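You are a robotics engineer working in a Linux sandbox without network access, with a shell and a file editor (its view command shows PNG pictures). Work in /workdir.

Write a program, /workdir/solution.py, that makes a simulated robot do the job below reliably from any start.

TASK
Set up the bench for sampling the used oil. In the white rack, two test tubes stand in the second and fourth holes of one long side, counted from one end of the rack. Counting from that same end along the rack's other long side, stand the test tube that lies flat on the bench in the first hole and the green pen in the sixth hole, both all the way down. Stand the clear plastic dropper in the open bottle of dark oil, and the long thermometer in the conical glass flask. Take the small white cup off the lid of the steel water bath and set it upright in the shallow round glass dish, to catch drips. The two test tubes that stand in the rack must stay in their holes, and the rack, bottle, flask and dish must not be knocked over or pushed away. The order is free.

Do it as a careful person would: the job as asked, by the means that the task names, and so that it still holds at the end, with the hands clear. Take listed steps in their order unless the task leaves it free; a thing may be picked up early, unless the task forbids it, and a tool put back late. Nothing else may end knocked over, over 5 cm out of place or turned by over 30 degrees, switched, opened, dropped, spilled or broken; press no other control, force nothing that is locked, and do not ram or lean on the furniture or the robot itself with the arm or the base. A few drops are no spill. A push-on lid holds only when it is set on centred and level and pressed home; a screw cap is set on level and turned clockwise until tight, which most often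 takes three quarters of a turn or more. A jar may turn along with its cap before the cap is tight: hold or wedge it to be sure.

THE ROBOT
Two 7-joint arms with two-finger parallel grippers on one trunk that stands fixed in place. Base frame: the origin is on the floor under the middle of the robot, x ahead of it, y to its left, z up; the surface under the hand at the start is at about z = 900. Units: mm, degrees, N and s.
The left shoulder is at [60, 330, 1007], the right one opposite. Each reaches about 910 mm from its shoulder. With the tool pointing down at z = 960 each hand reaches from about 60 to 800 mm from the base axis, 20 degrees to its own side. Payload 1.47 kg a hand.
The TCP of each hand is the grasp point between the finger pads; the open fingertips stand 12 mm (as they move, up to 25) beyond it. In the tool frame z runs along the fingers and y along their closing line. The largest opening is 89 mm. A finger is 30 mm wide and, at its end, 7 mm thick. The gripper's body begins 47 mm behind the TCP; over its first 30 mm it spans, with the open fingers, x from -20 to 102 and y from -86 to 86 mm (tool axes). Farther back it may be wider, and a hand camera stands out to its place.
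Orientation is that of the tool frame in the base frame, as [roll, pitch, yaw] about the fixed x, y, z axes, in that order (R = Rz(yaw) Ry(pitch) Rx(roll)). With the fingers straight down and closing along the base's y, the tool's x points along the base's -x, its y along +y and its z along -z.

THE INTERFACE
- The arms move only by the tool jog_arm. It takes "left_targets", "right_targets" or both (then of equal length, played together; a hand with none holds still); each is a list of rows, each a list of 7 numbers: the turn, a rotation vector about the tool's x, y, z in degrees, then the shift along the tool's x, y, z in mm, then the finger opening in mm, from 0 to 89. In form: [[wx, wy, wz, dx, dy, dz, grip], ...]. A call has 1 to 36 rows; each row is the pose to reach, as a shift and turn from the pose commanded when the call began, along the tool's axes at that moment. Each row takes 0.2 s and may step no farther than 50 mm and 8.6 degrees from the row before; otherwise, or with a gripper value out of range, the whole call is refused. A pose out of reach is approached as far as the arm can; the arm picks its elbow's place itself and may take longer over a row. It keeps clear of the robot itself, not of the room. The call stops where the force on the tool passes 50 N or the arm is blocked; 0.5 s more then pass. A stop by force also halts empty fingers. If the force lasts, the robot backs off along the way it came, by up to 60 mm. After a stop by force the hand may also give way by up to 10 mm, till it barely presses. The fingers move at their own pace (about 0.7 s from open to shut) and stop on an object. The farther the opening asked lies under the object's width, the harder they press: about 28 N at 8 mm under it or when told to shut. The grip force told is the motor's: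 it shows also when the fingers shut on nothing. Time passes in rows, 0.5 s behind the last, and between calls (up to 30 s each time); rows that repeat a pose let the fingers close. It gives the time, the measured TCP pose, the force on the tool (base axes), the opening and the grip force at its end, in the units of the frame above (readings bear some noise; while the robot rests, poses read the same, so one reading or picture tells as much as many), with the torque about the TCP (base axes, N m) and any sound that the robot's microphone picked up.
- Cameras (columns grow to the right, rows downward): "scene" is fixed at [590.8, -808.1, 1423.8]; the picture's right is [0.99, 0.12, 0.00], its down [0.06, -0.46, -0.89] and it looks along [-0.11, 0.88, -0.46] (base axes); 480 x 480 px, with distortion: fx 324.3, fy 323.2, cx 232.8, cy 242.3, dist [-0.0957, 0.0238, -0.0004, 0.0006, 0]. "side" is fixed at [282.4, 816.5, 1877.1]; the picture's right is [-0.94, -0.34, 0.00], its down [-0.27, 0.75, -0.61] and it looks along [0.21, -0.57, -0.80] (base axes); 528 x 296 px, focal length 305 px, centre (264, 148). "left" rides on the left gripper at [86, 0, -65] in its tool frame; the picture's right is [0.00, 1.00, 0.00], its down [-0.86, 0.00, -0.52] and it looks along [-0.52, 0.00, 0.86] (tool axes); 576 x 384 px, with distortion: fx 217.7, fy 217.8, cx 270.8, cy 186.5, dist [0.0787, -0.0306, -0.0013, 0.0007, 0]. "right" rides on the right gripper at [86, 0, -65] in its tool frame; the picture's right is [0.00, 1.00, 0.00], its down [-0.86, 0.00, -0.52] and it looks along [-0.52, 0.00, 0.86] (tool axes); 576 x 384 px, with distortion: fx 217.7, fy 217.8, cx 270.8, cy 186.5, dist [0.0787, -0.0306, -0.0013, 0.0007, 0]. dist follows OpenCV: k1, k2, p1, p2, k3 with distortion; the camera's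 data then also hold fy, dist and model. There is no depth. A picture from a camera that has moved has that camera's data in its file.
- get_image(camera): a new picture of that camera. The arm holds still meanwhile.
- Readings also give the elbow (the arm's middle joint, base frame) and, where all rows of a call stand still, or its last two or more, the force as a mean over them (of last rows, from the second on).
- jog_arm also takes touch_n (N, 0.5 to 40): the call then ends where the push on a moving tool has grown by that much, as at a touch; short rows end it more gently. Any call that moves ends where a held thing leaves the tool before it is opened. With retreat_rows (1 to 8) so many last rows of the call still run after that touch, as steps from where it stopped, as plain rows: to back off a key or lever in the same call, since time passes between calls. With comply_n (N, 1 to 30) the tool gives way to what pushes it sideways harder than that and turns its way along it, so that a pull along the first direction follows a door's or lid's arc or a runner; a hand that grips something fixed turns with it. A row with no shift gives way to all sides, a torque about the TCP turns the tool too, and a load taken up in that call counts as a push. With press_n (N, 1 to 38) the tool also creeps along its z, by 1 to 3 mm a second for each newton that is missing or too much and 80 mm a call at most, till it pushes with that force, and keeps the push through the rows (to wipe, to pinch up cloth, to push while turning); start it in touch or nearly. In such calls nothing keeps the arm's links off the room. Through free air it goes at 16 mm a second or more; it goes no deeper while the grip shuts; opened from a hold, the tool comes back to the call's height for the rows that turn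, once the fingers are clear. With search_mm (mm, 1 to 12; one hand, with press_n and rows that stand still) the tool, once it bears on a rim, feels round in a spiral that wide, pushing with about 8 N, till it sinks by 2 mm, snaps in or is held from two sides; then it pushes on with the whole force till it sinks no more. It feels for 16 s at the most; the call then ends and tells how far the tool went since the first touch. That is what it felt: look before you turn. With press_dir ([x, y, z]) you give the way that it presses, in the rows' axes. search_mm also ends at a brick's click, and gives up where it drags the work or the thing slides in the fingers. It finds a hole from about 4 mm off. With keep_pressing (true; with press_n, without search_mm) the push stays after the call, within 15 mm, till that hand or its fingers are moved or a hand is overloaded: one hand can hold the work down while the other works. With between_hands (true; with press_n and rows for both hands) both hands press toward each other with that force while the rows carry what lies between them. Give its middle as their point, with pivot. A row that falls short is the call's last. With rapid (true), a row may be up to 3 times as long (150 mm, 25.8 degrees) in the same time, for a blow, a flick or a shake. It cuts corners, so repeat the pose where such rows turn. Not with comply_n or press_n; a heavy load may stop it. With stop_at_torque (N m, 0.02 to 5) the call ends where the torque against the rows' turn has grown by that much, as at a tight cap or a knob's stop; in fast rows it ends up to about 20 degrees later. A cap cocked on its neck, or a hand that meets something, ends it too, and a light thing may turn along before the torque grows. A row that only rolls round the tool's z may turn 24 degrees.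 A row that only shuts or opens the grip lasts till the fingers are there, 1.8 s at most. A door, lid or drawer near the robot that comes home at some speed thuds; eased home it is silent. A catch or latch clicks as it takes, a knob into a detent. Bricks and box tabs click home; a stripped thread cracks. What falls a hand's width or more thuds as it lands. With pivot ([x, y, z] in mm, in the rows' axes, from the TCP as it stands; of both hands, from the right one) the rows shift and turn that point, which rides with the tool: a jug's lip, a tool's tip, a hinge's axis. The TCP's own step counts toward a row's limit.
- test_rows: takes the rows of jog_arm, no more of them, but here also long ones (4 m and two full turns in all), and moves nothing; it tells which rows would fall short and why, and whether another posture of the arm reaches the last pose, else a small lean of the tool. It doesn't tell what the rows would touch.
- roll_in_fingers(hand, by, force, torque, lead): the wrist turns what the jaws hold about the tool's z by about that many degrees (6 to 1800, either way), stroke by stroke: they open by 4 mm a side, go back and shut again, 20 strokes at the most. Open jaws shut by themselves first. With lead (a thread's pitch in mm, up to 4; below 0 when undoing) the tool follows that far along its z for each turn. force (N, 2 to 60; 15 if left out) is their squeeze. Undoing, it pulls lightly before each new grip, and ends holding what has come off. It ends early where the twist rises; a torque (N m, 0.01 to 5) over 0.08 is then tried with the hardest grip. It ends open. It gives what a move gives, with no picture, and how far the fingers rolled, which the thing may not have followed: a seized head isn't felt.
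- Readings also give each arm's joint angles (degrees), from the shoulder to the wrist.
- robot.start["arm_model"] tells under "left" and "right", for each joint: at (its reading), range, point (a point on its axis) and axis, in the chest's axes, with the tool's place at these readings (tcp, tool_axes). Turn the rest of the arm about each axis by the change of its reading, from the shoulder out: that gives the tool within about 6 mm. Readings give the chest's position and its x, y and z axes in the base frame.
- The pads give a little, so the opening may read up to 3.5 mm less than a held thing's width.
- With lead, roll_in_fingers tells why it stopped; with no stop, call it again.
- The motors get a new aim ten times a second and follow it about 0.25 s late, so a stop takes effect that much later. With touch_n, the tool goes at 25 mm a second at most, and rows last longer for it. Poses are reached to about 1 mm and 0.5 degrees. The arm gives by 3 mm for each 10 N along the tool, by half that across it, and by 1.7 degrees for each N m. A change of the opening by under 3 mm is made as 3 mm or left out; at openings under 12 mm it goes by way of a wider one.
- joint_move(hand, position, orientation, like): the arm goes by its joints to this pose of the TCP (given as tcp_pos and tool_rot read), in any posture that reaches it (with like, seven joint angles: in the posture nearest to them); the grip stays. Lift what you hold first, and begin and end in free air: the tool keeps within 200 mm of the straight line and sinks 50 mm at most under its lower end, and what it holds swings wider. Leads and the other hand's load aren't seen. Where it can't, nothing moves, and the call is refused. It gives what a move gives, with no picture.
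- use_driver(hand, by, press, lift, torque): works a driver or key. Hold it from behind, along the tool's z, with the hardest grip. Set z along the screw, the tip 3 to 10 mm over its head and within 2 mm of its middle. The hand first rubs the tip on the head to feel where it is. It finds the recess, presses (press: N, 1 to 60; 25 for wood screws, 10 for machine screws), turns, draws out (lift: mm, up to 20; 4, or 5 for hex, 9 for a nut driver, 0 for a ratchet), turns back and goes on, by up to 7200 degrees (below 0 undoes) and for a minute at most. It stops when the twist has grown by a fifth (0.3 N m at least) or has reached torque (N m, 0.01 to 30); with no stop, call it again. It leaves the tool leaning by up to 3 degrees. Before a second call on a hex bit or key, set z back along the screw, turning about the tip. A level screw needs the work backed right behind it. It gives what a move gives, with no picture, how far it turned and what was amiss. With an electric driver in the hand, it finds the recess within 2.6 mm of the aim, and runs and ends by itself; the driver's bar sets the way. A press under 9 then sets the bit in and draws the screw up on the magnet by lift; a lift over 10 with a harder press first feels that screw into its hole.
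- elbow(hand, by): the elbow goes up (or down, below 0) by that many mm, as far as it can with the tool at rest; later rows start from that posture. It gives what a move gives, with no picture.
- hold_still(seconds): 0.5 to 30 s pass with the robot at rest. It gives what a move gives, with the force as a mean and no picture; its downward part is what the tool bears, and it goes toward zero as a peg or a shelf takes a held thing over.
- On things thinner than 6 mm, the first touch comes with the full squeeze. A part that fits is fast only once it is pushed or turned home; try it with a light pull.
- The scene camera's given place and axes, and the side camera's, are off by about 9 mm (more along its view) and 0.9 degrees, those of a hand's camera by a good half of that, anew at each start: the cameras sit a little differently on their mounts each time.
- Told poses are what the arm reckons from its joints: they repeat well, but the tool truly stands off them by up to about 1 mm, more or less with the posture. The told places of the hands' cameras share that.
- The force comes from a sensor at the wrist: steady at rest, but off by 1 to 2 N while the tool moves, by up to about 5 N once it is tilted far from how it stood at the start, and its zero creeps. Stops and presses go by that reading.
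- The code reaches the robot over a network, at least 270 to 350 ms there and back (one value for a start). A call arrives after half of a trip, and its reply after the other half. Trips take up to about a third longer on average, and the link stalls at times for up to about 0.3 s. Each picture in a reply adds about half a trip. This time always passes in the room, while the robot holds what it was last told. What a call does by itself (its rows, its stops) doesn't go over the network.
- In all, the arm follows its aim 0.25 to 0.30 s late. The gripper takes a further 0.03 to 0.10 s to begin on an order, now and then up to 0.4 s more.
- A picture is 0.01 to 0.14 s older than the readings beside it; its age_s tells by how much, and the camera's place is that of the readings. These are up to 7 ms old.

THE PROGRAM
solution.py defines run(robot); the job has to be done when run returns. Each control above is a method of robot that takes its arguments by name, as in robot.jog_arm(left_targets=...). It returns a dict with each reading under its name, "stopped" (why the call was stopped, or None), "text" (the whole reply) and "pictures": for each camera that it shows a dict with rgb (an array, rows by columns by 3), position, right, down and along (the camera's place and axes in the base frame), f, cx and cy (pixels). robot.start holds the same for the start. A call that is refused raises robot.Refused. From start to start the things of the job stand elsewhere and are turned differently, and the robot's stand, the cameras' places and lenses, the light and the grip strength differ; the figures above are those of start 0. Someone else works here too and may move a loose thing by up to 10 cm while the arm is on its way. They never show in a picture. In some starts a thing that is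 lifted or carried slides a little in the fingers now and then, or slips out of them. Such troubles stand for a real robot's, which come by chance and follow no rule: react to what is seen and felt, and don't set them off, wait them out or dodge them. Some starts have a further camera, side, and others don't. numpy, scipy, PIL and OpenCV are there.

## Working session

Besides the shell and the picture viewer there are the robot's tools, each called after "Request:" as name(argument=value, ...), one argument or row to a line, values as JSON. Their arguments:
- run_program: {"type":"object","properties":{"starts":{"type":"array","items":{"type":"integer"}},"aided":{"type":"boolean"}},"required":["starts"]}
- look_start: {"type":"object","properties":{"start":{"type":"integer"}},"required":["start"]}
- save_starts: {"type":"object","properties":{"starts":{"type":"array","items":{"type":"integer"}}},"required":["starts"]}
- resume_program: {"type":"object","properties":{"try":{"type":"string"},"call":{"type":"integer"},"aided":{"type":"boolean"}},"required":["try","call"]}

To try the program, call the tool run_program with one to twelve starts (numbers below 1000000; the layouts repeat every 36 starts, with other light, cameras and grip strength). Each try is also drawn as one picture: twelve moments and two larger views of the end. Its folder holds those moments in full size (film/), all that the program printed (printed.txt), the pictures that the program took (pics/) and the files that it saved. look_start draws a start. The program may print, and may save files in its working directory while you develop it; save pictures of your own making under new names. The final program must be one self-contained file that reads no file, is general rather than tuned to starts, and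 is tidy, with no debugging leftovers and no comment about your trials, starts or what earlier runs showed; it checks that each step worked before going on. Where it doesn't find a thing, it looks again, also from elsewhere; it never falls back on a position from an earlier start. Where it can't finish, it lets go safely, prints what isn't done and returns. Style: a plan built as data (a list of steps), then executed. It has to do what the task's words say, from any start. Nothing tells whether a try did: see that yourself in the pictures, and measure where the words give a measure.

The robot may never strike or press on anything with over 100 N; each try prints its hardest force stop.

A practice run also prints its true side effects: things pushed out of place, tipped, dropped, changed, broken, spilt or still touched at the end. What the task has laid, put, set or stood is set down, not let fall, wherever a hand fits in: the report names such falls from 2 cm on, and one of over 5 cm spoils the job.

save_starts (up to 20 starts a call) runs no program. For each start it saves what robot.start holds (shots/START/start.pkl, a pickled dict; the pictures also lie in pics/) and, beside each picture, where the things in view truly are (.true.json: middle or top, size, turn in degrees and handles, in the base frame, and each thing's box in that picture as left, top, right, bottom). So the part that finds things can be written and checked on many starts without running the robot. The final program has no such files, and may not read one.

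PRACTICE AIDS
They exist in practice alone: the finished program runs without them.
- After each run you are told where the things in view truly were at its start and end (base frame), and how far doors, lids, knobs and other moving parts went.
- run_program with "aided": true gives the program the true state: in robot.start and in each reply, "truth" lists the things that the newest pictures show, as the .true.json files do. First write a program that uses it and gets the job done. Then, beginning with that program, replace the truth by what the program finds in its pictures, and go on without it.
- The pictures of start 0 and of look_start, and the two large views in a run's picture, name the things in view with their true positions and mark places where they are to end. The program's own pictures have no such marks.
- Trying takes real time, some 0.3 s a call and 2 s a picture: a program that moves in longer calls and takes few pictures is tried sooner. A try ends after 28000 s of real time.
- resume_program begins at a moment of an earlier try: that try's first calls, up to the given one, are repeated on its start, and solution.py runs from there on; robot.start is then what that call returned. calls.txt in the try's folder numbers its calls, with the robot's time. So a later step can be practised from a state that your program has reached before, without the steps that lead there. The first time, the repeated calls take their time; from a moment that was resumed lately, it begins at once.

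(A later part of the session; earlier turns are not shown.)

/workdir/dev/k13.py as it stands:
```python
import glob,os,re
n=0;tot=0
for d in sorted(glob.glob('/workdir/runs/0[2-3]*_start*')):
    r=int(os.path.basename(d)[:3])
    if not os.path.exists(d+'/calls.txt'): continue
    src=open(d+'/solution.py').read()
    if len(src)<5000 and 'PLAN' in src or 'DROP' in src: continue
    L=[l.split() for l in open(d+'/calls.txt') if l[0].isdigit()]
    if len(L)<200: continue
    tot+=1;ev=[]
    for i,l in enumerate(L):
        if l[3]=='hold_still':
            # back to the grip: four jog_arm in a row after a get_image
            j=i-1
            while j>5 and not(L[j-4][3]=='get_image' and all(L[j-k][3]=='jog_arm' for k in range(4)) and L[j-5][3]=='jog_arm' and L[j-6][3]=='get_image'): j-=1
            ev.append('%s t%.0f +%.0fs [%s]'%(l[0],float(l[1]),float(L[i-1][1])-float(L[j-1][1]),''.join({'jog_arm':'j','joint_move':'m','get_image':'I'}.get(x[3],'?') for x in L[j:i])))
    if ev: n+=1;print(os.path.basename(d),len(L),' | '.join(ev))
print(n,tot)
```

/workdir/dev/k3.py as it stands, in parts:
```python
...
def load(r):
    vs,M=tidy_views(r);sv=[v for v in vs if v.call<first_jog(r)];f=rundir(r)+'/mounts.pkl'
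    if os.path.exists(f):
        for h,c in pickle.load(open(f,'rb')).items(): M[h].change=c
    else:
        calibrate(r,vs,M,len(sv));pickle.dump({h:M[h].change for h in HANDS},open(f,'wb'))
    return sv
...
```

Request:
run_program(
  starts=[567,568,569,570,571,573,574,575,576,577,578,579],
)

```text
start 567: the program ran to its end; ended at 615 s after 306 calls; force stops 0; side effects: none; picture: runs/039_start567/film.png
truly, at the start (base frame, mm): pen middle [378.0, -243.0, 905.0], turned 162.0 degrees; rk top [772.0, -233.0, 904.0], turned -115.0 degrees; dropper middle [481.0, -60.0, 907.0], turned -92.0 degrees; used engine oil bottle middle [472.0, -433.0, 966.0], turned 140.0 degrees; lab thermometer middle [390.0, -35.0, 905.0], turned 96.0 degrees; conical flask middle [717.0, -342.0, 972.0], turned 156.0 degrees; test tube middle [729.0, 89.0, 908.0], turned -17.0 degrees; rk top [835.0, -97.0, 904.0], turned -115.0 degrees; small white cup middle [569.0, 585.0, 1198.0], turned -90.0 degrees; petri dish middle [361.0, 213.0, 907.0], turned 83.0 degrees; test tube middle [850.0, -133.0, 979.0], turned 119.0 degrees; test tube middle [825.0, -188.0, 979.0], turned 119.0 degrees; warming bath return hose middle [673.0, 280.0, 1283.0]; steel bath lid middle [565.0, 410.0, 1207.0], turned -90.0 degrees
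truly, at the end (base frame, mm): pen middle [775.0, -239.0, 974.0], turned 113.0 degrees; rk top [772.0, -233.0, 904.0], turned -115.0 degrees; dropper middle [472.0, -430.0, 981.0], turned -74.0 degrees; used engine oil bottle middle [472.0, -433.0, 966.0], turned 140.0 degrees; lab thermometer middle [710.0, -334.0, 1054.0], turned 135.0 degrees; conical flask middle [717.0, -342.0, 972.0], turned 156.0 degrees; test tube middle [838.0, -96.0, 979.0], turned -1.0 degrees; rk top [835.0, -97.0, 904.0], turned -115.0 degrees; small white cup middle [361.0, 211.0, 915.0], turned -94.0 degrees; petri dish middle [361.0, 213.0, 907.0], turned 83.0 degrees; test tube middle [850.0, -133.0, 979.0], turned 119.0 degrees; test tube middle [825.0, -188.0, 979.0], turned 119.0 degrees
truly, parts that move: rotameter valve turns from 0 (shut) to 270 (open) degrees: 0 at the start, 0 to 0 on the way, 0 at the end; air pump knob turns from 0 (shut) to 270 (open) degrees: 0 at the start, 0 to 0 on the way, 0 at the end; centrifuge speed knob turns from 0 (shut) to 270 (open) degrees: 0 at the start, 0 to 0 on the way, 0 at the end; centrifuge lid turns from 0 (shut) to 100 (open) degrees: -0 at the start, -0 to -0 on the way, -0 at the end; centrifuge power button slides from 0 (shut) to 2 (open) mm: -0 at the start, -0 to -0 on the way, -0 at the end; warming bath socket flap turns from 0 (shut) to 115 (open) degrees: 28.3 at the start, 28.3 to 28.3 on the way, 28.3 at the end; spare socket flap turns from 0 (shut) to 115 (open) degrees: -0 at the start, -0 to -0 on the way, -0 at the end; warming bath switch turns from -10 (shut) to 10 (open) degrees: 10 at the start, 10 to 10 on the way, 10 at the end

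start 568: the program ran to its end; ended at 632 s after 304 calls; force stops 0; side effects: none; picture: runs/039_start568/film.png
truly, at the start (base frame, mm): pen middle [460.0, -45.0, 905.0], turned -85.0 degrees; rk top [653.0, -248.0, 904.0], turned -19.0 degrees; dropper middle [418.0, -398.0, 907.0], turned -157.0 degrees; used engine oil bottle middle [569.0, -383.0, 966.0], turned -144.0 degrees; lab thermometer middle [360.0, -111.0, 905.0], turned -98.0 degrees; conical flask middle [915.0, -214.0, 972.0], turned 102.0 degrees; test tube middle [400.0, 125.0, 908.0], turned -112.0 degrees; rk top [510.0, -199.0, 904.0], turned -19.0 degrees; small white cup middle [570.0, 635.0, 1198.0], turned -90.0 degrees; petri dish middle [525.0, 134.0, 907.0], turned 169.0 degrees; test tube middle [545.0, -180.0, 979.0], turned -145.0 degrees; test tube middle [602.0, -200.0, 979.0], turned -145.0 degrees; test tube rack middle [587.0, -208.0, 937.0], turned -19.0 degrees; warming bath return hose middle [673.0, 330.0, 1283.0]
truly, at the end (base frame, mm): pen middle [645.0, -252.0, 974.0], turned 24.0 degrees; rk top [653.0, -248.0, 904.0], turned -19.0 degrees; dropper middle [566.0, -380.0, 981.0], turned -47.0 degrees; used engine oil bottle middle [569.0, -383.0, 966.0], turned -144.0 degrees; lab thermometer middle [905.0, -210.0, 1047.0], turned 152.0 degrees; conical flask middle [915.0, -214.0, 972.0], turned 102.0 degrees; test tube middle [507.0, -199.0, 979.0], turned 164.0 degrees; rk top [510.0, -199.0, 904.0], turned -19.0 degrees; small white cup middle [523.0, 133.0, 915.0], turned -154.0 degrees; petri dish middle [525.0, 134.0, 907.0], turned 170.0 degrees; test tube middle [545.0, -180.0, 979.0], turned -145.0 degrees; test tube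 middle [602.0, -200.0, 979.0], turned -145.0 degrees
truly, parts that move: rotameter valve turns from 0 (shut) to 270 (open) degrees: 0 at the start, 0 to 0 on the way, 0 at the end; centrifuge speed knob turns from 0 (shut) to 270 (open) degrees: 0 at the start, 0 to 0 on the way, 0 at the end; centrifuge lid turns from 0 (shut) to 100 (open) degrees: -0 at the start, -0 to -0 on the way, -0 at the end; warming bath socket flap turns from 0 (shut) to 115 (open) degrees: 28.3 at the start, 28.3 to 28.3 on the way, 28.3 at the end; centrifuge power button slides from 0 (shut) to 2 (open) mm: -0 at the start, -0 to -0 on the way, -0 at the end; warming bath switch turns from -10 (shut) to 10 (open) degrees: 10 at the start, 10 to 10 on the way, 10 at the end; centre boss thumb screw turns from 0 (shut) to 180 (open) degrees: -0 at the start, -0 to -0 on the way, -0 at the end; centre boss wing screw turns from 0 (shut) to 180 (open) degrees: 0 at the start, 0 to 0 on the way, 0 at the end

start 569: the program ran to its end; ended at 599 s after 309 calls; force stops 0; side effects: none; picture: runs/039_start569/film.png
truly, at the start (base frame, mm): pen middle [667.0, -222.0, 905.0], turned 42.0 degrees; rk top [756.0, -102.0, 904.0], turned -84.0 degrees; dropper middle [645.0, 48.0, 907.0], turned 93.0 degrees; used engine oil bottle middle [527.0, -239.0, 966.0], turned 146.0 degrees; lab thermometer middle [403.0, -148.0, 905.0], turned -104.0 degrees; conical flask middle [885.0, -103.0, 972.0], turned -94.0 degrees; test tube middle [501.0, 115.0, 908.0], turned -42.0 degrees; rk top [740.0, 48.0, 904.0], turned -84.0 degrees; small white cup middle [620.0, 685.0, 1198.0], turned -90.0 degrees; petri dish middle [432.0, 433.0, 907.0], turned -115.0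 degrees; test tube middle [771.0, 25.0, 979.0], turned 150.0 degrees; test tube middle [778.0, -35.0, 979.0], turned 150.0 degrees
truly, at the end (base frame, mm): pen middle [749.0, -97.0, 975.0], turned -42.0 degrees; rk top [757.0, -102.0, 904.0], turned -84.0 degrees; dropper middle [525.0, -238.0, 981.0], turned -23.0 degrees; used engine oil bottle middle [527.0, -239.0, 966.0], turned 146.0 degrees; lab thermometer middle [896.0, -103.0, 1053.0], turned 6.0 degrees; conical flask middle [885.0, -103.0, 972.0], turned -94.0 degrees; test tube middle [742.0, 51.0, 979.0], turned 25.0 degrees; rk top [740.0, 48.0, 904.0], turned -84.0 degrees; small white cup middle [430.0, 432.0, 915.0], turned 150.0 degrees; petri dish middle [432.0, 433.0, 907.0], turned -115.0 degrees; test tube middle [772.0, 25.0, 979.0], turned 151.0 degrees; test tube middle [779.0, -35.0, 979.0], turned 151.0 degrees
truly, parts that move: warming bath socket flap turns from 0 (shut) to 115 (open) degrees: 28.3 at the start, 28.3 to 28.3 on the way, 28.3 at the end; rotameter valve turns from 0 (shut) to 270 (open) degrees: 0 at the start, 0 to 0 on the way, 0 at the end; air pump knob turns from 0 (shut) to 270 (open) degrees: 0 at the start, 0 to 0 on the way, 0 at the end; centrifuge speed knob turns from 0 (shut) to 270 (open) degrees: 0 at the start, 0 to 0 on the way, 0 at the end; centrifuge lid turns from 0 (shut) to 100 (open) degrees: -0 at the start, -0 to -0 on the way, -0 at the end; centrifuge power button slides from 0 (shut) to 2 (open) mm: -0 at the start, -0 to -0 on the way, -0 at the end; warming bath switch turns from -10 (shut) to 10 (open) degrees: 10 at the start, 10 to 10 on the way, 10 at the end; warming bath temperature knob turns from 0 (shut) to 270 (open)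 degrees: 98 at the start, 98 to 98 on the way, 98 at the end

start 570: the program ran to its end; ended at 611 s after 312 calls; force stops 0; side effects: none; picture: runs/039_start570/film.png
truly, at the start (base frame, mm): pen middle [628.0, -18.0, 905.0], turned 142.0 degrees; rk top [858.0, -158.0, 904.0], turned -53.0 degrees; dropper middle [553.0, -308.0, 907.0], turned 133.0 degrees; used engine oil bottle middle [813.0, -263.0, 966.0], turned -92.0 degrees; lab thermometer middle [508.0, -30.0, 905.0], turned -90.0 degrees; conical flask middle [850.0, -389.0, 972.0], turned 15.0 degrees; test tube middle [702.0, 80.0, 908.0], turned 0.0 degrees; rk top [768.0, -37.0, 904.0], turned -53.0 degrees; small white cup middle [670.0, 635.0, 1198.0], turned -90.0 degrees; petri dish middle [492.0, 354.0, 908.0], turned 87.0 degrees; test tube middle [807.0, -41.0, 979.0], turned -179.0 degrees; test tube middle [843.0, -90.0, 979.0], turned -179.0 degrees
truly, at the end (base frame, mm): pen middle [849.0, -158.0, 974.0], turned -4.0 degrees; rk top [858.0, -158.0, 904.0], turned -53.0 degrees; dropper middle [811.0, -263.0, 981.0], turned -42.0 degrees; used engine oil bottle middle [813.0, -263.0, 966.0], turned -92.0 degrees; lab thermometer middle [841.0, -383.0, 1052.0], turned 150.0 degrees; conical flask middle [850.0, -389.0, 972.0], turned 15.0 degrees; test tube middle [762.0, -38.0, 979.0], turned -176.0 degrees; rk top [768.0, -37.0, 904.0], turned -53.0 degrees; small white cup middle [492.0, 355.0, 916.0], turned 149.0 degrees; petri dish middle [492.0, 354.0, 908.0], turned 87.0 degrees; test tube middle [807.0, -41.0, 979.0], turned -179.0 degrees; test tube middle [843.0, -90.0, 979.0], turned -179.0 degrees
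truly, parts that move: rotameter valve turns from 0 (shut) to 270 (open) degrees: 0 at the start, 0 to 0 on the way, 0 at the end; air pump knob turns from 0 (shut) to 270 (open) degrees: 0 at the start, 0 to 0 on the way, 0 at the end; centrifuge speed knob turns from 0 (shut) to 270 (open) degrees: 0 at the start, 0 to 0 on the way, 0 at the end; centrifuge lid turns from 0 (shut) to 100 (open) degrees: -0 at the start, -0 to -0 on the way, -0 at the end; centrifuge power button slides from 0 (shut) to 2 (open) mm: -0 at the start, -0 to -0 on the way, -0 at the end; warming bath socket flap turns from 0 (shut) to 115 (open) degrees: 28.3 at the start, 28.3 to 28.3 on the way, 28.3 at the end; warming bath switch turns from -10 (shut) to 10 (open) degrees: 10 at the start, 10 to 10 on the way, 10 at the end; centre boss wing screw turns from 0 (shut) to 180 (open) degrees: 0 at the start, 0 to 0 on the way, 0 at the end

start 571: the program ran to its end; ended at 577 s after 307 calls; force stops 0; side effects: none; picture: runs/039_start571/film.png
truly, at the start (base frame, mm): pen middle [545.0, -190.0, 905.0], turned 85.0 degrees; rk top [705.0, -183.0, 904.0], turned -74.0 degrees; dropper middle [495.0, -301.0, 907.0], turned -78.0 degrees; used engine oil bottle middle [641.0, -279.0, 966.0], turned 129.0 degrees; lab thermometer middle [420.0, -133.0, 905.0], turned -90.0 degrees; conical flask middle [833.0, -146.0, 972.0], turned 125.0 degrees; test tube middle [505.0, -43.0, 908.0], turned 143.0 degrees; rk top [664.0, -38.0, 904.0], turned -74.0 degrees; small white cup middle [620.0, 635.0, 1198.0], turned -90.0 degrees; petri dish middle [485.0, 165.0, 907.0], turned 77.0 degrees; test tube middle [699.0, -56.0, 979.0], turned 160.0 degrees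; test tube middle [716.0, -114.0, 979.0], turned 160.0 degrees; warming bath return hose middle [723.0, 330.0, 1283.0]
truly, at the end (base frame, mm): pen middle [711.0, -185.0, 974.0], turned 153.0 degrees; rk top [706.0, -183.0, 904.0], turned -74.0 degrees; dropper middle [640.0, -280.0, 981.0], turned -30.0 degrees; used engine oil bottle middle [641.0, -279.0, 966.0], turned 129.0 degrees; lab thermometer middle [824.0, -152.0, 1054.0], turned -145.0 degrees; conical flask middle [833.0, -146.0, 972.0], turned 125.0 degrees; test tube middle [665.0, -36.0, 979.0], turned 50.0 degrees; rk top [664.0, -38.0, 904.0], turned -74.0 degrees; small white cup middle [482.0, 164.0, 915.0], turned -121.0 degrees; petri dish middle [485.0, 165.0, 907.0], turned 77.0 degrees; test tube middle [699.0, -56.0, 979.0], turned 160.0 degrees; test tube middle [716.0, -114.0, 979.0], turned 160.0 degrees
truly, parts that move: warming bath switch turns from -10 (shut) to 10 (open) degrees: 10 at the start, 10 to 10 on the way, 10 at the end; rotameter valve turns from 0 (shut) to 270 (open) degrees: 0 at the start, 0 to 0 on the way, 0 at the end; air pump knob turns from 0 (shut) to 270 (open) degrees: 0 at the start, 0 to 0 on the way, 0 at the end; centrifuge speed knob turns from 0 (shut) to 270 (open) degrees: 0 at the start, 0 to 0 on the way, 0 at the end; centrifuge lid turns from 0 (shut) to 100 (open) degrees: -0 at the start, -0 to -0 on the way, -0 at the end; centrifuge power button slides from 0 (shut) to 2 (open) mm: -0 at the start, -0 to -0 on the way, -0 at the end; warming bath socket flap turns from 0 (shut) to 115 (open) degrees: 28.3 at the start, 28.3 to 28.3 on the way, 28.3 at the end; spare socket flap turns from 0 (shut) to 115 (open) degrees: -0 at the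 start, -0 to -0 on the way, -0 at the end

start 573: the program ran to its end; ended at 649 s after 344 calls; force stops 0; side effects: none; picture: runs/039_start573/film.png
truly, at the start (base frame, mm): pen middle [604.0, -282.0, 905.0], turned 48.0 degrees; rk top [664.0, -131.0, 904.0], turned -145.0 degrees; dropper middle [469.0, -388.0, 907.0], turned -131.0 degrees; used engine oil bottle middle [709.0, -278.0, 966.0], turned 176.0 degrees; lab thermometer middle [470.0, -77.0, 905.0], turned -90.0 degrees; conical flask middle [909.0, -233.0, 972.0], turned 123.0 degrees; test tube middle [542.0, -5.0, 908.0], turned -61.0 degrees; rk top [788.0, -45.0, 904.0], turned -145.0 degrees; small white cup middle [670.0, 635.0, 1198.0], turned -90.0 degrees; petri dish middle [564.0, 185.0, 907.0], turned 144.0 degrees; test tube middle [782.0, -84.0, 979.0], turned 89.0 degrees; test tube middle [733.0, -118.0, 979.0], turned 89.0 degrees
truly, at the end (base frame, mm): pen middle [669.0, -131.0, 972.0], turned -171.0 degrees; rk top [664.0, -131.0, 904.0], turned -145.0 degrees; dropper middle [705.0, -277.0, 981.0], turned 7.0 degrees; used engine oil bottle middle [709.0, -278.0, 966.0], turned 176.0 degrees; lab thermometer middle [899.0, -238.0, 1054.0], turned -154.0 degrees; conical flask middle [909.0, -233.0, 972.0], turned 123.0 degrees; test tube middle [788.0, -42.0, 979.0], turned 5.0 degrees; rk top [788.0, -45.0, 904.0], turned -145.0 degrees; small white cup middle [563.0, 188.0, 915.0], turned -152.0 degrees; petri dish middle [564.0, 185.0, 907.0], turned 144.0 degrees; test tube middle [782.0, -84.0, 979.0], turned 89.0 degrees; test tube middle [733.0, -118.0, 979.0], turned 89.0 degrees
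truly, parts that move: rotameter valve turns from 0 (shut) to 270 (open) degrees: 0 at the start, 0 to 0 on the way, 0 at the end; warming bath switch turns from -10 (shut) to 10 (open) degrees: 10 at the start, 10 to 10 on the way, 10 at the end; air pump knob turns from 0 (shut) to 270 (open) degrees: 0 at the start, 0 to 0 on the way, 0 at the end; warming bath temperature knob turns from 0 (shut) to 270 (open) degrees: 98 at the start, 98 to 98 on the way, 98 at the end; warming bath socket flap turns from 0 (shut) to 115 (open) degrees: 28.3 at the start, 28.3 to 28.3 on the way, 28.3 at the end; centre boss thumb screw turns from 0 (shut) to 180 (open) degrees: -0 at the start, -0 to -0 on the way, -0 at the end; centrifuge speed knob turns from 0 (shut) to 270 (open) degrees: 0 at the start, 0 to 0 on the way, 0 at the end; centrifuge power button slides from 0 (shut) to 2 (open) mm: -0 at the start, -0 to -0 on the way, -0 at the end

start 574: the program ran to its end; ended at 621 s after 308 calls; force stops 0; side effects: none; picture: runs/039_start574/film.png
truly, at the start (base frame, mm): pen middle [519.0, -49.0, 905.0], turned -164.0 degrees; rk top [647.0, 48.0, 904.0], turned -97.0 degrees; dropper middle [371.0, -101.0, 907.0], turned 5.0 degrees; used engine oil bottle middle [353.0, -174.0, 966.0], turned -35.0 degrees; lab thermometer middle [293.0, 141.0, 905.0], turned 81.0 degrees; conical flask middle [856.0, -57.0, 972.0], turned 175.0 degrees; test tube middle [535.0, 226.0, 908.0], turned -107.0 degrees; rk top [666.0, 198.0, 904.0], turned -97.0 degrees; small white cup middle [520.0, 835.0, 1198.0], turned -90.0 degrees; petri dish middle [388.0, 305.0, 907.0], turned -96.0 degrees; test tube middle [691.0, 168.0, 979.0],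 turned 137.0 degrees; test tube middle [683.0, 108.0, 979.0], turned 137.0 degrees; centrifuge lid middle [679.0, -380.0, 1076.0], turned to -0.0 degrees (shut 0.0, open 100.0); warming bath return hose middle [623.0, 530.0, 1283.0]; centrifuge speed knob middle [530.0, -410.0, 932.0], turned to 0.0 degrees (shut 0.0, open 270.0)
truly, at the end (base frame, mm): pen middle [639.0, 45.0, 974.0], turned 25.0 degrees; rk top [647.0, 48.0, 904.0], turned -97.0 degrees; dropper middle [351.0, -171.0, 981.0], turned -58.0 degrees; used engine oil bottle middle [353.0, -174.0, 966.0], turned -35.0 degrees; lab thermometer middle [864.0, -56.0, 1046.0], turned -174.0 degrees; conical flask middle [841.0, -60.0, 972.0], turned 174.0 degrees; test tube middle [667.0, 200.0, 979.0], turned 16.0 degrees; rk top [666.0, 198.0, 904.0], turned -97.0 degrees; small white cup middle [385.0, 304.0, 915.0], turned -77.0 degrees; petri dish middle [389.0, 305.0, 907.0], turned -96.0 degrees; test tube middle [691.0, 168.0, 979.0], turned 137.0 degrees; test tube middle [683.0, 108.0, 979.0], turned 137.0 degrees
truly, parts that move: centrifuge lid turns from 0 (shut) to 100 (open) degrees: -0 at the start, -0 to -0 on the way, -0 at the end; centrifuge speed knob turns from 0 (shut) to 270 (open) degrees: 0 at the start, 0 to 0 on the way, 0 at the end; centrifuge power button slides from 0 (shut) to 2 (open) mm: -0 at the start, -0 to -0 on the way, -0 at the end; warming bath socket flap turns from 0 (shut) to 115 (open) degrees: 28.3 at the start, 28.3 to 28.3 on the way, 28.3 at the end; spare socket flap turns from 0 (shut) to 115 (open) degrees: -0 at the start, -0 to -0 on the way, -0 at the end; warming bath switch turns from -10 (shut) to 10 (open) degrees: 10 at the start,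 10 to 10 on the way, 10 at the end; warming bath temperature knob turns from 0 (shut) to 270 (open) degrees: 98 at the start, 98 to 98 on the way, 98 at the end; rotameter valve turns from 0 (shut) to 270 (open) degrees: 0 at the start, 0 to 0 on the way, 0 at the end

start 575: the program ran to its end; ended at 638 s after 324 calls; force stops 0; side effects: none; picture: runs/039_start575/film.png
truly, at the start (base frame, mm): pen middle [487.0, -332.0, 905.0], turned -39.0 degrees; rk top [581.0, -188.0, 904.0], turned -119.0 degrees; dropper middle [424.0, -60.0, 907.0], turned -106.0 degrees; used engine oil bottle middle [698.0, -313.0, 966.0], turned 159.0 degrees; lab thermometer middle [350.0, -340.0, 905.0], turned -109.0 degrees; conical flask middle [877.0, -139.0, 972.0], turned 65.0 degrees; test tube middle [456.0, 64.0, 908.0], turned 171.0 degrees; rk top [655.0, -56.0, 904.0], turned -119.0 degrees; small white cup middle [569.0, 635.0, 1198.0], turned -90.0 degrees; petri dish middle [352.0, 202.0, 907.0], turned -96.0 degrees; test tube middle [667.0, -94.0, 979.0], turned 115.0 degrees; test tube middle [638.0, -147.0, 979.0], turned 115.0 degrees; warming bath return hose middle [673.0, 330.0, 1283.0]; steel bath lid middle [565.0, 460.0, 1207.0], turned -90.0 degrees
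truly, at the end (base frame, mm): pen middle [582.0, -194.0, 975.0], turned 110.0 degrees; rk top [581.0, -188.0, 904.0], turned -119.0 degrees; dropper middle [694.0, -314.0, 981.0], turned -10.0 degrees; used engine oil bottle middle [698.0, -313.0, 966.0], turned 159.0 degrees; lab thermometer middle [867.0, -144.0, 1054.0], turned -151.0 degrees; conical flask middle [877.0, -139.0, 972.0], turned 65.0 degrees; test tube middle [649.0, -56.0, 979.0], turned 160.0 degrees; rk top [655.0, -56.0, 904.0], turned -119.0 degrees; small white cup middle [348.0, 201.0, 915.0], turned -91.0 degrees; petri dish middle [352.0, 202.0, 907.0], turned -96.0 degrees; test tube middle [667.0, -94.0, 979.0], turned 115.0 degrees; test tube middle [638.0, -147.0, 979.0], turned 115.0 degrees
truly, parts that move: warming bath socket flap turns from 0 (shut) to 115 (open) degrees: 28.3 at the start, 28.3 to 28.3 on the way, 28.3 at the end; warming bath switch turns from -10 (shut) to 10 (open) degrees: 10 at the start, 10 to 10 on the way, 10 at the end; rotameter valve turns from 0 (shut) to 270 (open) degrees: 0 at the start, 0 to 0 on the way, 0 at the end; air pump knob turns from 0 (shut) to 270 (open) degrees: 0 at the start, 0 to 0 on the way, 0 at the end; centrifuge speed knob turns from 0 (shut) to 270 (open) degrees: 0 at the start, 0 to 0 on the way, 0 at the end; centrifuge lid turns from 0 (shut) to 100 (open) degrees: -0 at the start, -0 to -0 on the way, -0 at the end; centrifuge power button slides from 0 (shut) to 2 (open) mm: -0 at the start, -0 to -0 on the way, -0 at the end; warming bath set key slides from 0 (shut) to 2 (open) mm: -0 at the start, -0 to -0 on the way, -0 at the end

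start 576: the program ran to its end; ended at 745 s after 364 calls; force stops 0; side effects: none; picture: runs/039_start576/film.png
truly, at the start (base frame, mm): pen middle [522.0, -181.0, 905.0], turned -77.0 degrees; rk top [641.0, -69.0, 904.0], turned -87.0 degrees; dropper middle [408.0, -309.0, 907.0], turned -153.0 degrees; used engine oil bottle middle [613.0, -226.0, 966.0], turned -131.0 degrees; lab thermometer middle [463.0, -59.0, 905.0], turned -84.0 degrees; conical flask middle [877.0, -109.0, 972.0], turned 174.0 degrees; test tube middle [529.0, 165.0, 908.0], turned 103.0 degrees; rk top [633.0, 81.0, 904.0], turned -87.0 degrees; small white cup middle [570.0, 685.0, 1198.0], turned -90.0 degrees; petri dish middle [392.0, 487.0, 907.0], turned -115.0 degrees; test tube middle [664.0, 56.0, 979.0], turned 147.0 degrees; test tube middle [667.0, -4.0, 979.0], turned 147.0 degrees; warming bath return hose middle [673.0, 380.0, 1283.0]; test tube rack middle [653.0, 7.0, 937.0], turned -87.0 degrees; steel bath lid middle [565.0, 510.0, 1207.0], turned -90.0 degrees
truly, at the end (base frame, mm): pen middle [634.0, -64.0, 974.0], turned -54.0 degrees; rk top [641.0, -69.0, 904.0], turned -87.0 degrees; dropper middle [613.0, -226.0, 980.0], turned -19.0 degrees; used engine oil bottle middle [613.0, -226.0, 966.0], turned -131.0 degrees; lab thermometer middle [827.0, -152.0, 1053.0], turned -135.0 degrees; conical flask middle [835.0, -145.0, 972.0], turned 171.0 degrees; test tube middle [631.0, 84.0, 979.0], turned 89.0 degrees; rk top [634.0, 81.0, 904.0], turned -87.0 degrees; small white cup middle [392.0, 489.0, 915.0], turned 148.0 degrees; petri dish middle [392.0, 487.0, 907.0], turned -115.0 degrees; test tube middle [664.0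, 56.0, 979.0], turned 147.0 degrees; test tube middle [667.0, -4.0, 979.0], turned 147.0 degrees
truly, parts that move: centrifuge speed knob turns from 0 (shut) to 270 (open) degrees: 0 at the start, 0 to 0 on the way, 0 at the end; warming bath socket flap turns from 0 (shut) to 115 (open) degrees: 28.3 at the start, 28.3 to 28.3 on the way, 28.3 at the end; spare socket flap turns from 0 (shut) to 115 (open) degrees: -0 at the start, -0 to -0 on the way, -0 at the end; rotameter valve turns from 0 (shut) to 270 (open) degrees: 0 at the start, 0 to 0 on the way, 0 at the end; air pump knob turns from 0 (shut) to 270 (open) degrees: 0 at the start, 0 to 0 on the way, 0 at the end; centrifuge power button slides from 0 (shut) to 2 (open) mm: -0 at the start, -0 to -0 on the way, -0 at the end; centrifuge lid turns from 0 (shut) to 100 (open) degrees: -0 at the start, -0 to -0 on the way, -0 at the end; warming bath switch turns from -10 (shut) to 10 (open) degrees: 10 at the start, 10 to 10 on the way, 10 at the end

start 577: the program ran to its end; ended at 619 s after 306 calls; force stops 0; side effects: none; picture: runs/039_start577/film.png
truly, at the start (base frame, mm): pen middle [467.0, -12.0, 905.0], turned 103.0 degrees; rk top [810.0, -188.0, 904.0], turned -55.0 degrees; dropper middle [340.0, -327.0, 907.0], turned 107.0 degrees; used engine oil bottle middle [526.0, -333.0, 966.0], turned -122.0 degrees; lab thermometer middle [376.0, -9.0, 905.0], turned 75.0 degrees; conical flask middle [599.0, -161.0, 972.0], turned 142.0 degrees; test tube middle [634.0, 72.0, 908.0], turned 157.0 degrees; rk top [722.0, -65.0, 904.0], turned -55.0 degrees; small white cup middle [569.0, 635.0, 1198.0], turned -90.0 degrees; petri dish middle [406.0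, 265.0, 907.0], turned -104.0 degrees; test tube middle [761.0, -70.0, 979.0], turned 179.0 degrees; test tube middle [796.0, -119.0, 979.0], turned 179.0 degrees; warming bath return hose middle [673.0, 330.0, 1283.0]
truly, at the end (base frame, mm): pen middle [801.0, -187.0, 974.0], turned -32.0 degrees; rk top [810.0, -188.0, 904.0], turned -55.0 degrees; dropper middle [524.0, -331.0, 981.0], turned -68.0 degrees; used engine oil bottle middle [526.0, -333.0, 966.0], turned -122.0 degrees; lab thermometer middle [595.0, -171.0, 1054.0], turned -104.0 degrees; conical flask middle [599.0, -161.0, 972.0], turned 141.0 degrees; test tube middle [722.0, -62.0, 979.0], turned 70.0 degrees; rk top [723.0, -65.0, 904.0], turned -55.0 degrees; small white cup middle [403.0, 264.0, 915.0], turned -91.0 degrees; petri dish middle [406.0, 265.0, 907.0], turned -104.0 degrees; test tube middle [762.0, -70.0, 979.0], turned 179.0 degrees; test tube middle [797.0, -119.0, 979.0], turned 179.0 degrees
truly, parts that move: rotameter valve turns from 0 (shut) to 270 (open) degrees: 0 at the start, 0 to 0 on the way, 0 at the end; air pump knob turns from 0 (shut) to 270 (open) degrees: 0 at the start, 0 to 0 on the way, 0 at the end; centrifuge speed knob turns from 0 (shut) to 270 (open) degrees: 0 at the start, 0 to 0 on the way, 0 at the end; centrifuge lid turns from 0 (shut) to 100 (open) degrees: -0 at the start, -0 to -0 on the way, -0 at the end; centrifuge power button slides from 0 (shut) to 2 (open) mm: -0 at the start, -0 to -0 on the way, -0 at the end; warming bath socket flap turns from 0 (shut) to 115 (open) degrees: 28.3 at the start, 28.3 to 28.3 on the way, 28.3 at the end; upper boss thumb screw turns from 0 (shut) to 180 (open) degrees: -0 at the start, -0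 to -0 on the way, -0 at the end; warming bath switch turns from -10 (shut) to 10 (open) degrees: 10 at the start, 10 to 10 on the way, 10 at the end

start 578: the program ran to its end; ended at 645 s after 335 calls; force stops 0; side effects: none; picture: runs/039_start578/film.png
truly, at the start (base frame, mm): pen middle [656.0, -339.0, 905.0], turned 77.0 degrees; rk top [740.0, -149.0, 904.0], turned -147.0 degrees; dropper middle [480.0, -227.0, 907.0], turned -90.0 degrees; used engine oil bottle middle [578.0, -373.0, 966.0], turned -146.0 degrees; lab thermometer middle [408.0, -203.0, 905.0], turned 72.0 degrees; conical flask middle [620.0, -175.0, 972.0], turned 4.0 degrees; test tube middle [611.0, -8.0, 908.0], turned -80.0 degrees; rk top [867.0, -67.0, 904.0], turned -147.0 degrees; small white cup middle [620.0, 635.0, 1198.0], turned -90.0 degrees; petri dish middle [433.0, 209.0, 907.0], turned 30.0 degrees; test tube middle [860.0, -106.0, 979.0], turned 87.0 degrees; test tube middle [809.0, -138.0, 979.0], turned 87.0 degrees; warming bath return hose middle [723.0, 330.0, 1283.0]
truly, at the end (base frame, mm): pen middle [733.0, -144.0, 974.0], turned -8.0 degrees; rk top [740.0, -149.0, 904.0], turned -147.0 degrees; dropper middle [576.0, -374.0, 981.0], turned 37.0 degrees; used engine oil bottle middle [578.0, -373.0, 966.0], turned -146.0 degrees; lab thermometer middle [610.0, -171.0, 1053.0], turned 165.0 degrees; conical flask middle [620.0, -175.0, 972.0], turned 4.0 degrees; test tube middle [861.0, -64.0, 979.0], turned 160.0 degrees; rk top [867.0, -67.0, 904.0], turned -147.0 degrees; small white cup middle [432.0, 207.0, 915.0], turned -91.0 degrees; petri dish middle [433.0, 209.0, 907.0], turned 30.0 degrees; test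 tube middle [860.0, -106.0, 979.0], turned 87.0 degrees; test tube middle [809.0, -138.0, 979.0], turned 87.0 degrees
truly, parts that move: warming bath socket flap turns from 0 (shut) to 115 (open) degrees: 28.3 at the start, 28.3 to 28.3 on the way, 28.3 at the end; warming bath switch turns from -10 (shut) to 10 (open) degrees: 10 at the start, 10 to 10 on the way, 10 at the end; warming bath temperature knob turns from 0 (shut) to 270 (open) degrees: 98 at the start, 98 to 98 on the way, 98 at the end; rotameter valve turns from 0 (shut) to 270 (open) degrees: 0 at the start, 0 to 0 on the way, 0 at the end; air pump knob turns from 0 (shut) to 270 (open) degrees: 0 at the start, 0 to 0 on the way, 0 at the end; centrifuge speed knob turns from 0 (shut) to 270 (open) degrees: 0 at the start, 0 to 0 on the way, 0 at the end; centrifuge lid turns from 0 (shut) to 100 (open) degrees: -0 at the start, -0 to -0 on the way, -0 at the end; centrifuge power button slides from 0 (shut) to 2 (open) mm: -0 at the start, -0 to -0 on the way, -0 at the end

start 579: the program ran to its end; ended at 589 s after 309 calls; force stops 0; side effects: none; picture: runs/039_start579/film.png
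truly, at the start (base frame, mm): pen middle [564.0, -157.0, 905.0], turned 117.0 degrees; rk top [687.0, -174.0, 904.0], turned -150.0 degrees; dropper middle [402.0, -141.0, 907.0], turned -17.0 degrees; used engine oil bottle middle [608.0, -403.0, 966.0], turned -100.0 degrees; lab thermometer middle [369.0, -337.0, 905.0], turned 78.0 degrees; conical flask middle [843.0, -363.0, 972.0], turned -136.0 degrees; test tube middle [490.0, -20.0, 908.0], turned 137.0 degrees; rk top [817.0, -98.0, 904.0], turned -150.0 degrees; small white cup middle [570.0, 585.0, 1198.0], turned -90.0 degrees; petri dish middle [427.0, 144.0, 907.0], turned -72.0 degrees; test tube middle [809.0, -137.0, 979.0], turned 84.0 degrees; test tube middle [756.0, -167.0, 979.0], turned 84.0 degrees; warming bath return hose middle [673.0, 280.0, 1283.0]; steel bath lid middle [565.0, 410.0, 1207.0], turned -90.0 degrees; warming bath cord middle [892.0, 67.0, 1148.0]
truly, at the end (base frame, mm): pen middle [681.0, -169.0, 975.0], turned -54.0 degrees; rk top [687.0, -174.0, 904.0], turned -150.0 degrees; dropper middle [609.0, -403.0, 980.0], turned -34.0 degrees; used engine oil bottle middle [608.0, -403.0, 966.0], turned -100.0 degrees; lab thermometer middle [843.0, -374.0, 1054.0], turned -90.0 degrees; conical flask middle [843.0, -363.0, 972.0], turned -136.0 degrees; test tube middle [813.0, -96.0, 979.0], turned 147.0 degrees; rk top [818.0, -99.0, 904.0], turned -150.0 degrees; small white cup middle [424.0, 143.0, 915.0], turned -121.0 degrees; petri dish middle [427.0, 144.0, 907.0], turned -72.0 degrees; test tube middle [809.0, -138.0, 979.0], turned 84.0 degrees; test tube middle [757.0, -168.0, 979.0], turned 84.0 degrees
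truly, parts that move: warming bath switch turns from -10 (shut) to 10 (open) degrees: 10 at the start, 10 to 10 on the way, 10 at the end; warming bath socket flap turns from 0 (shut) to 115 (open) degrees: 28.3 at the start, 28.3 to 28.3 on the way, 28.3 at the end; warming bath temperature knob turns from 0 (shut) to 270 (open) degrees: 98 at the start, 98 to 98 on the way, 98 at the end; rotameter valve turns from 0 (shut) to 270 (open) degrees: 0 at the start, 0 to 0 on the way, 0 at the end; centrifuge speed knob turns from 0 (shut) to 270 (open) degrees: 0 at the start, 0 to 0 on the way, 0 at the end; centrifuge lid turns from 0 (shut) to 100 (open) degrees: -0 at the start, -0 to -0 on the way, -0 at the end; centrifuge power button slides from 0 (shut) to 2 (open) mm: -0 at the start, -0 to -0 on the way, -0 at the end; upper boss thumb screw turns from 0 (shut) to 180 (open) degrees: -0 at the start, -0 to -0 on the way, -0 at the end
```

```bash
cd /workdir; cat runs/039_start574/printed.txt; tail -62 runs/039_start574/calls.txt | awk '{printf "%s:%s:%s ", $1,$2,substr($4,1,5)}'; echo; ls runs/039_start574/pics | grep png | tail -9; python dev/k13.py | grep ^039; cat dev/mont.py
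```

```text
247:499.0:joint 248:499.3:get_i 249:502.4:joint 250:502.8:get_i 251:505.9:jog_a 252:508.4:jog_a 253:510.9:jog_a 254:513.6:jog_a 255:515.5:joint 256:517.1:joint 257:517.5:get_i 258:521.6:jog_a 259:523.7:joint 260:525.2:joint 261:526.8:joint 262:528.3:joint 263:529.8:joint 264:531.4:joint 265:533.8:joint 266:535.5:joint 267:537.1:joint 268:539.4:joint 269:541.7:joint 270:543.5:joint 271:545.8:joint 272:546.1:get_i 273:549.5:jog_a 274:549.9:get_i 275:551.4:jog_a 276:553.1:jog_a 277:555.1:jog_a 278:557.5:jog_a 279:561.1:joint 280:562.6:joint 281:564.0:joint 282:565.5:joint 283:565.9:get_i 284:568.4:joint 285:570.0:joint 286:571.6:joint 287:573.3:joint 288:574.9:joint 289:576.5:joint 290:578.1:joint 291:578.5:get_i 292:580.3:jog_a 293:588.3:jog_a 294:593.7:jog_a 295:595.4:jog_a 296:598.5:jog_a 297:601.4:joint 298:603.7:joint 299:605.2:joint 300:606.8:joint 301:608.4:joint 302:609.9:joint 303:610.3:get_i 304:612.9:joint 305:614.6:joint 306:616.9:joint 307:618.5:joint 308:621.0:joint 
276_left.png
288_left.png
290_left.png
297_left.png
314_right.png
316_right.png
325_right.png
334_right.png
347_right.png
039_start573 344 276 t518 +23s [jmmmmImmmmIj]
import sys
from PIL import Image, ImageDraw
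def mont(files,out,cols,scale=1,labels=None):
    ims=[Image.open(f).convert('RGB') if isinstance(f,str) else f for f in files]
    w=max(i.width for i in ims);h=max(i.height for i in ims)
    w2,h2=int(w*scale),int(h*scale)
    rows=(len(ims)+cols-1)//cols
    M=Image.new('RGB',(w2*cols,h2*rows))
    for k,i in enumerate(ims):
        i=i.resize((int(i.width*scale),int(i.height*scale)),Image.LANCZOS)
        ImageDraw.Draw(i).text((3,3),str(labels[k]) if labels else str(files[k])[-28:],fill=(255,0,0))
        M.paste(i,((k%cols)*w2,(k//cols)*h2))
    M.save(out)
if __name__=='__main__':
    mont(sys.argv[4:],sys.argv[1],int(sys.argv[2]),float(sys.argv[3]))
```

View /workdir/runs/039_start574/film.png

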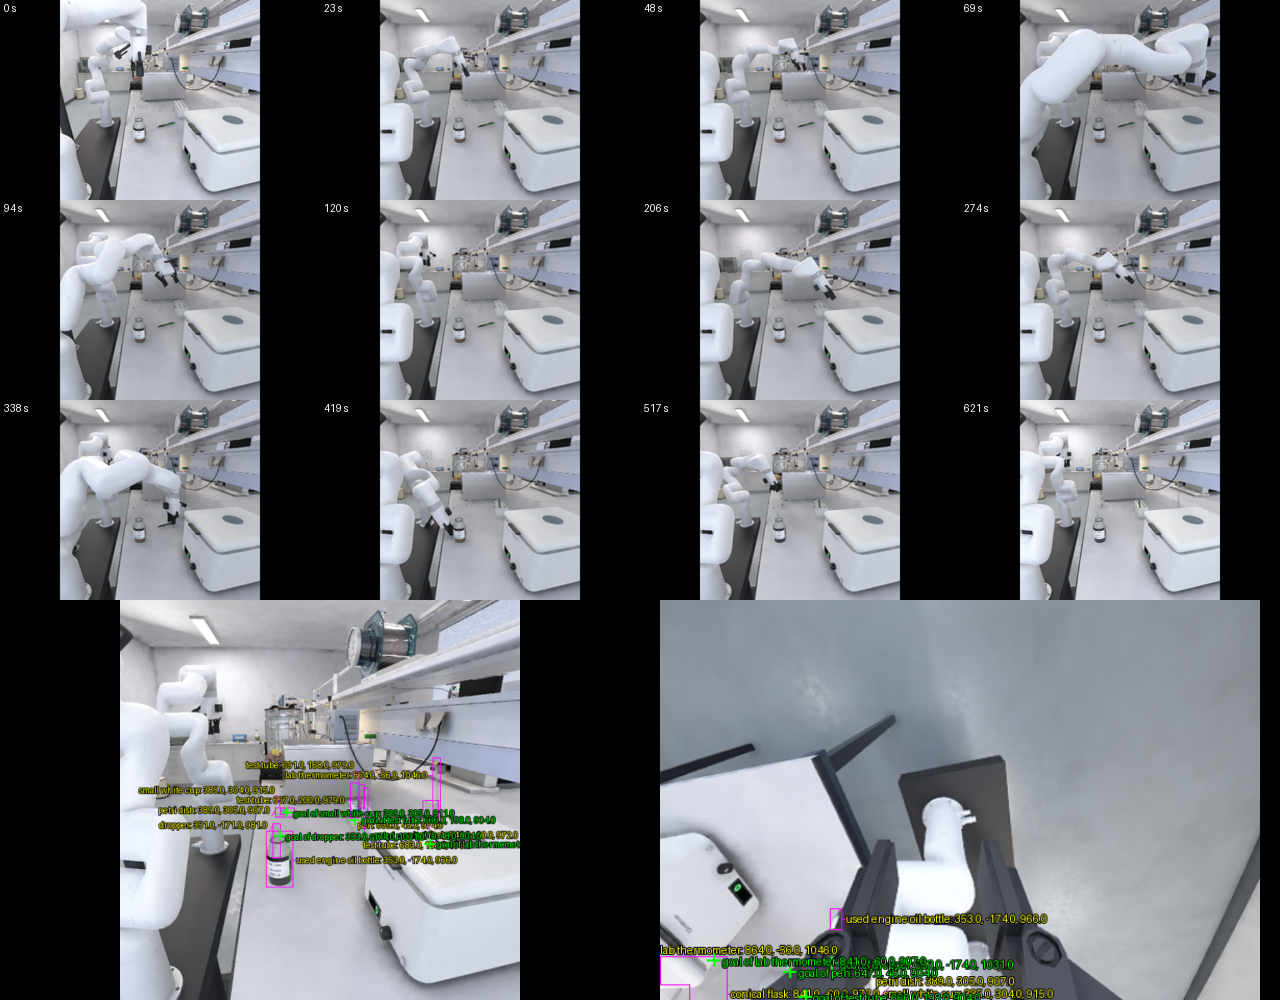

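```bash
cd /workdir/runs/039_start574/pics; python ../../../dev/mont.py /workdir/dev/a.png 2 1.25 316_right.png 325_right.png 334_right.png 347_right.png; python - <<'EOF'
import json,numpy as np
for n in (314,316,325,334,347):
    c=json.load(open(f'{n}_right.json'));z=-.52*np.array(c['down'])+.86*np.array(c['along']);x=-.86*np.array(c['down'])-.52*np.array(c['along'])
    z/=np.linalg.norm(z);x/=np.linalg.norm(x)
    print(n,c['position'],'tcp',(np.array(c['position'])-86*x+65*z).round(),'z',z.round(2),'x',x.round(2))
EOF
```

```text
314 [297.3, 230.1, 1154.0] tcp [ 283.  145. 1089.] z [-0.  0. -1.] x [0.16 0.99 0.  ]
316 [313.9, 271.7, 1020.0] tcp [299. 187. 955.] z [ 0. -0. -1.] x [ 0.17  0.99 -0.  ]
325 [749.8, -93.6, 1231.1] tcp [ 739.  -57. 1130.] z [ 0.65  0.57 -0.51] x [0.62 0.   0.79]
334 [770.2, -66.3, 1362.1] tcp [ 834.  -59. 1276.] z [ 0.99  0.12 -0.  ] x [0. 0. 1.]
347 [690.4, -111.4, 1359.8] tcp [ 694. -109. 1252.] z [ 0.77  0.27 -0.57] x [0.54 0.18 0.82]
```

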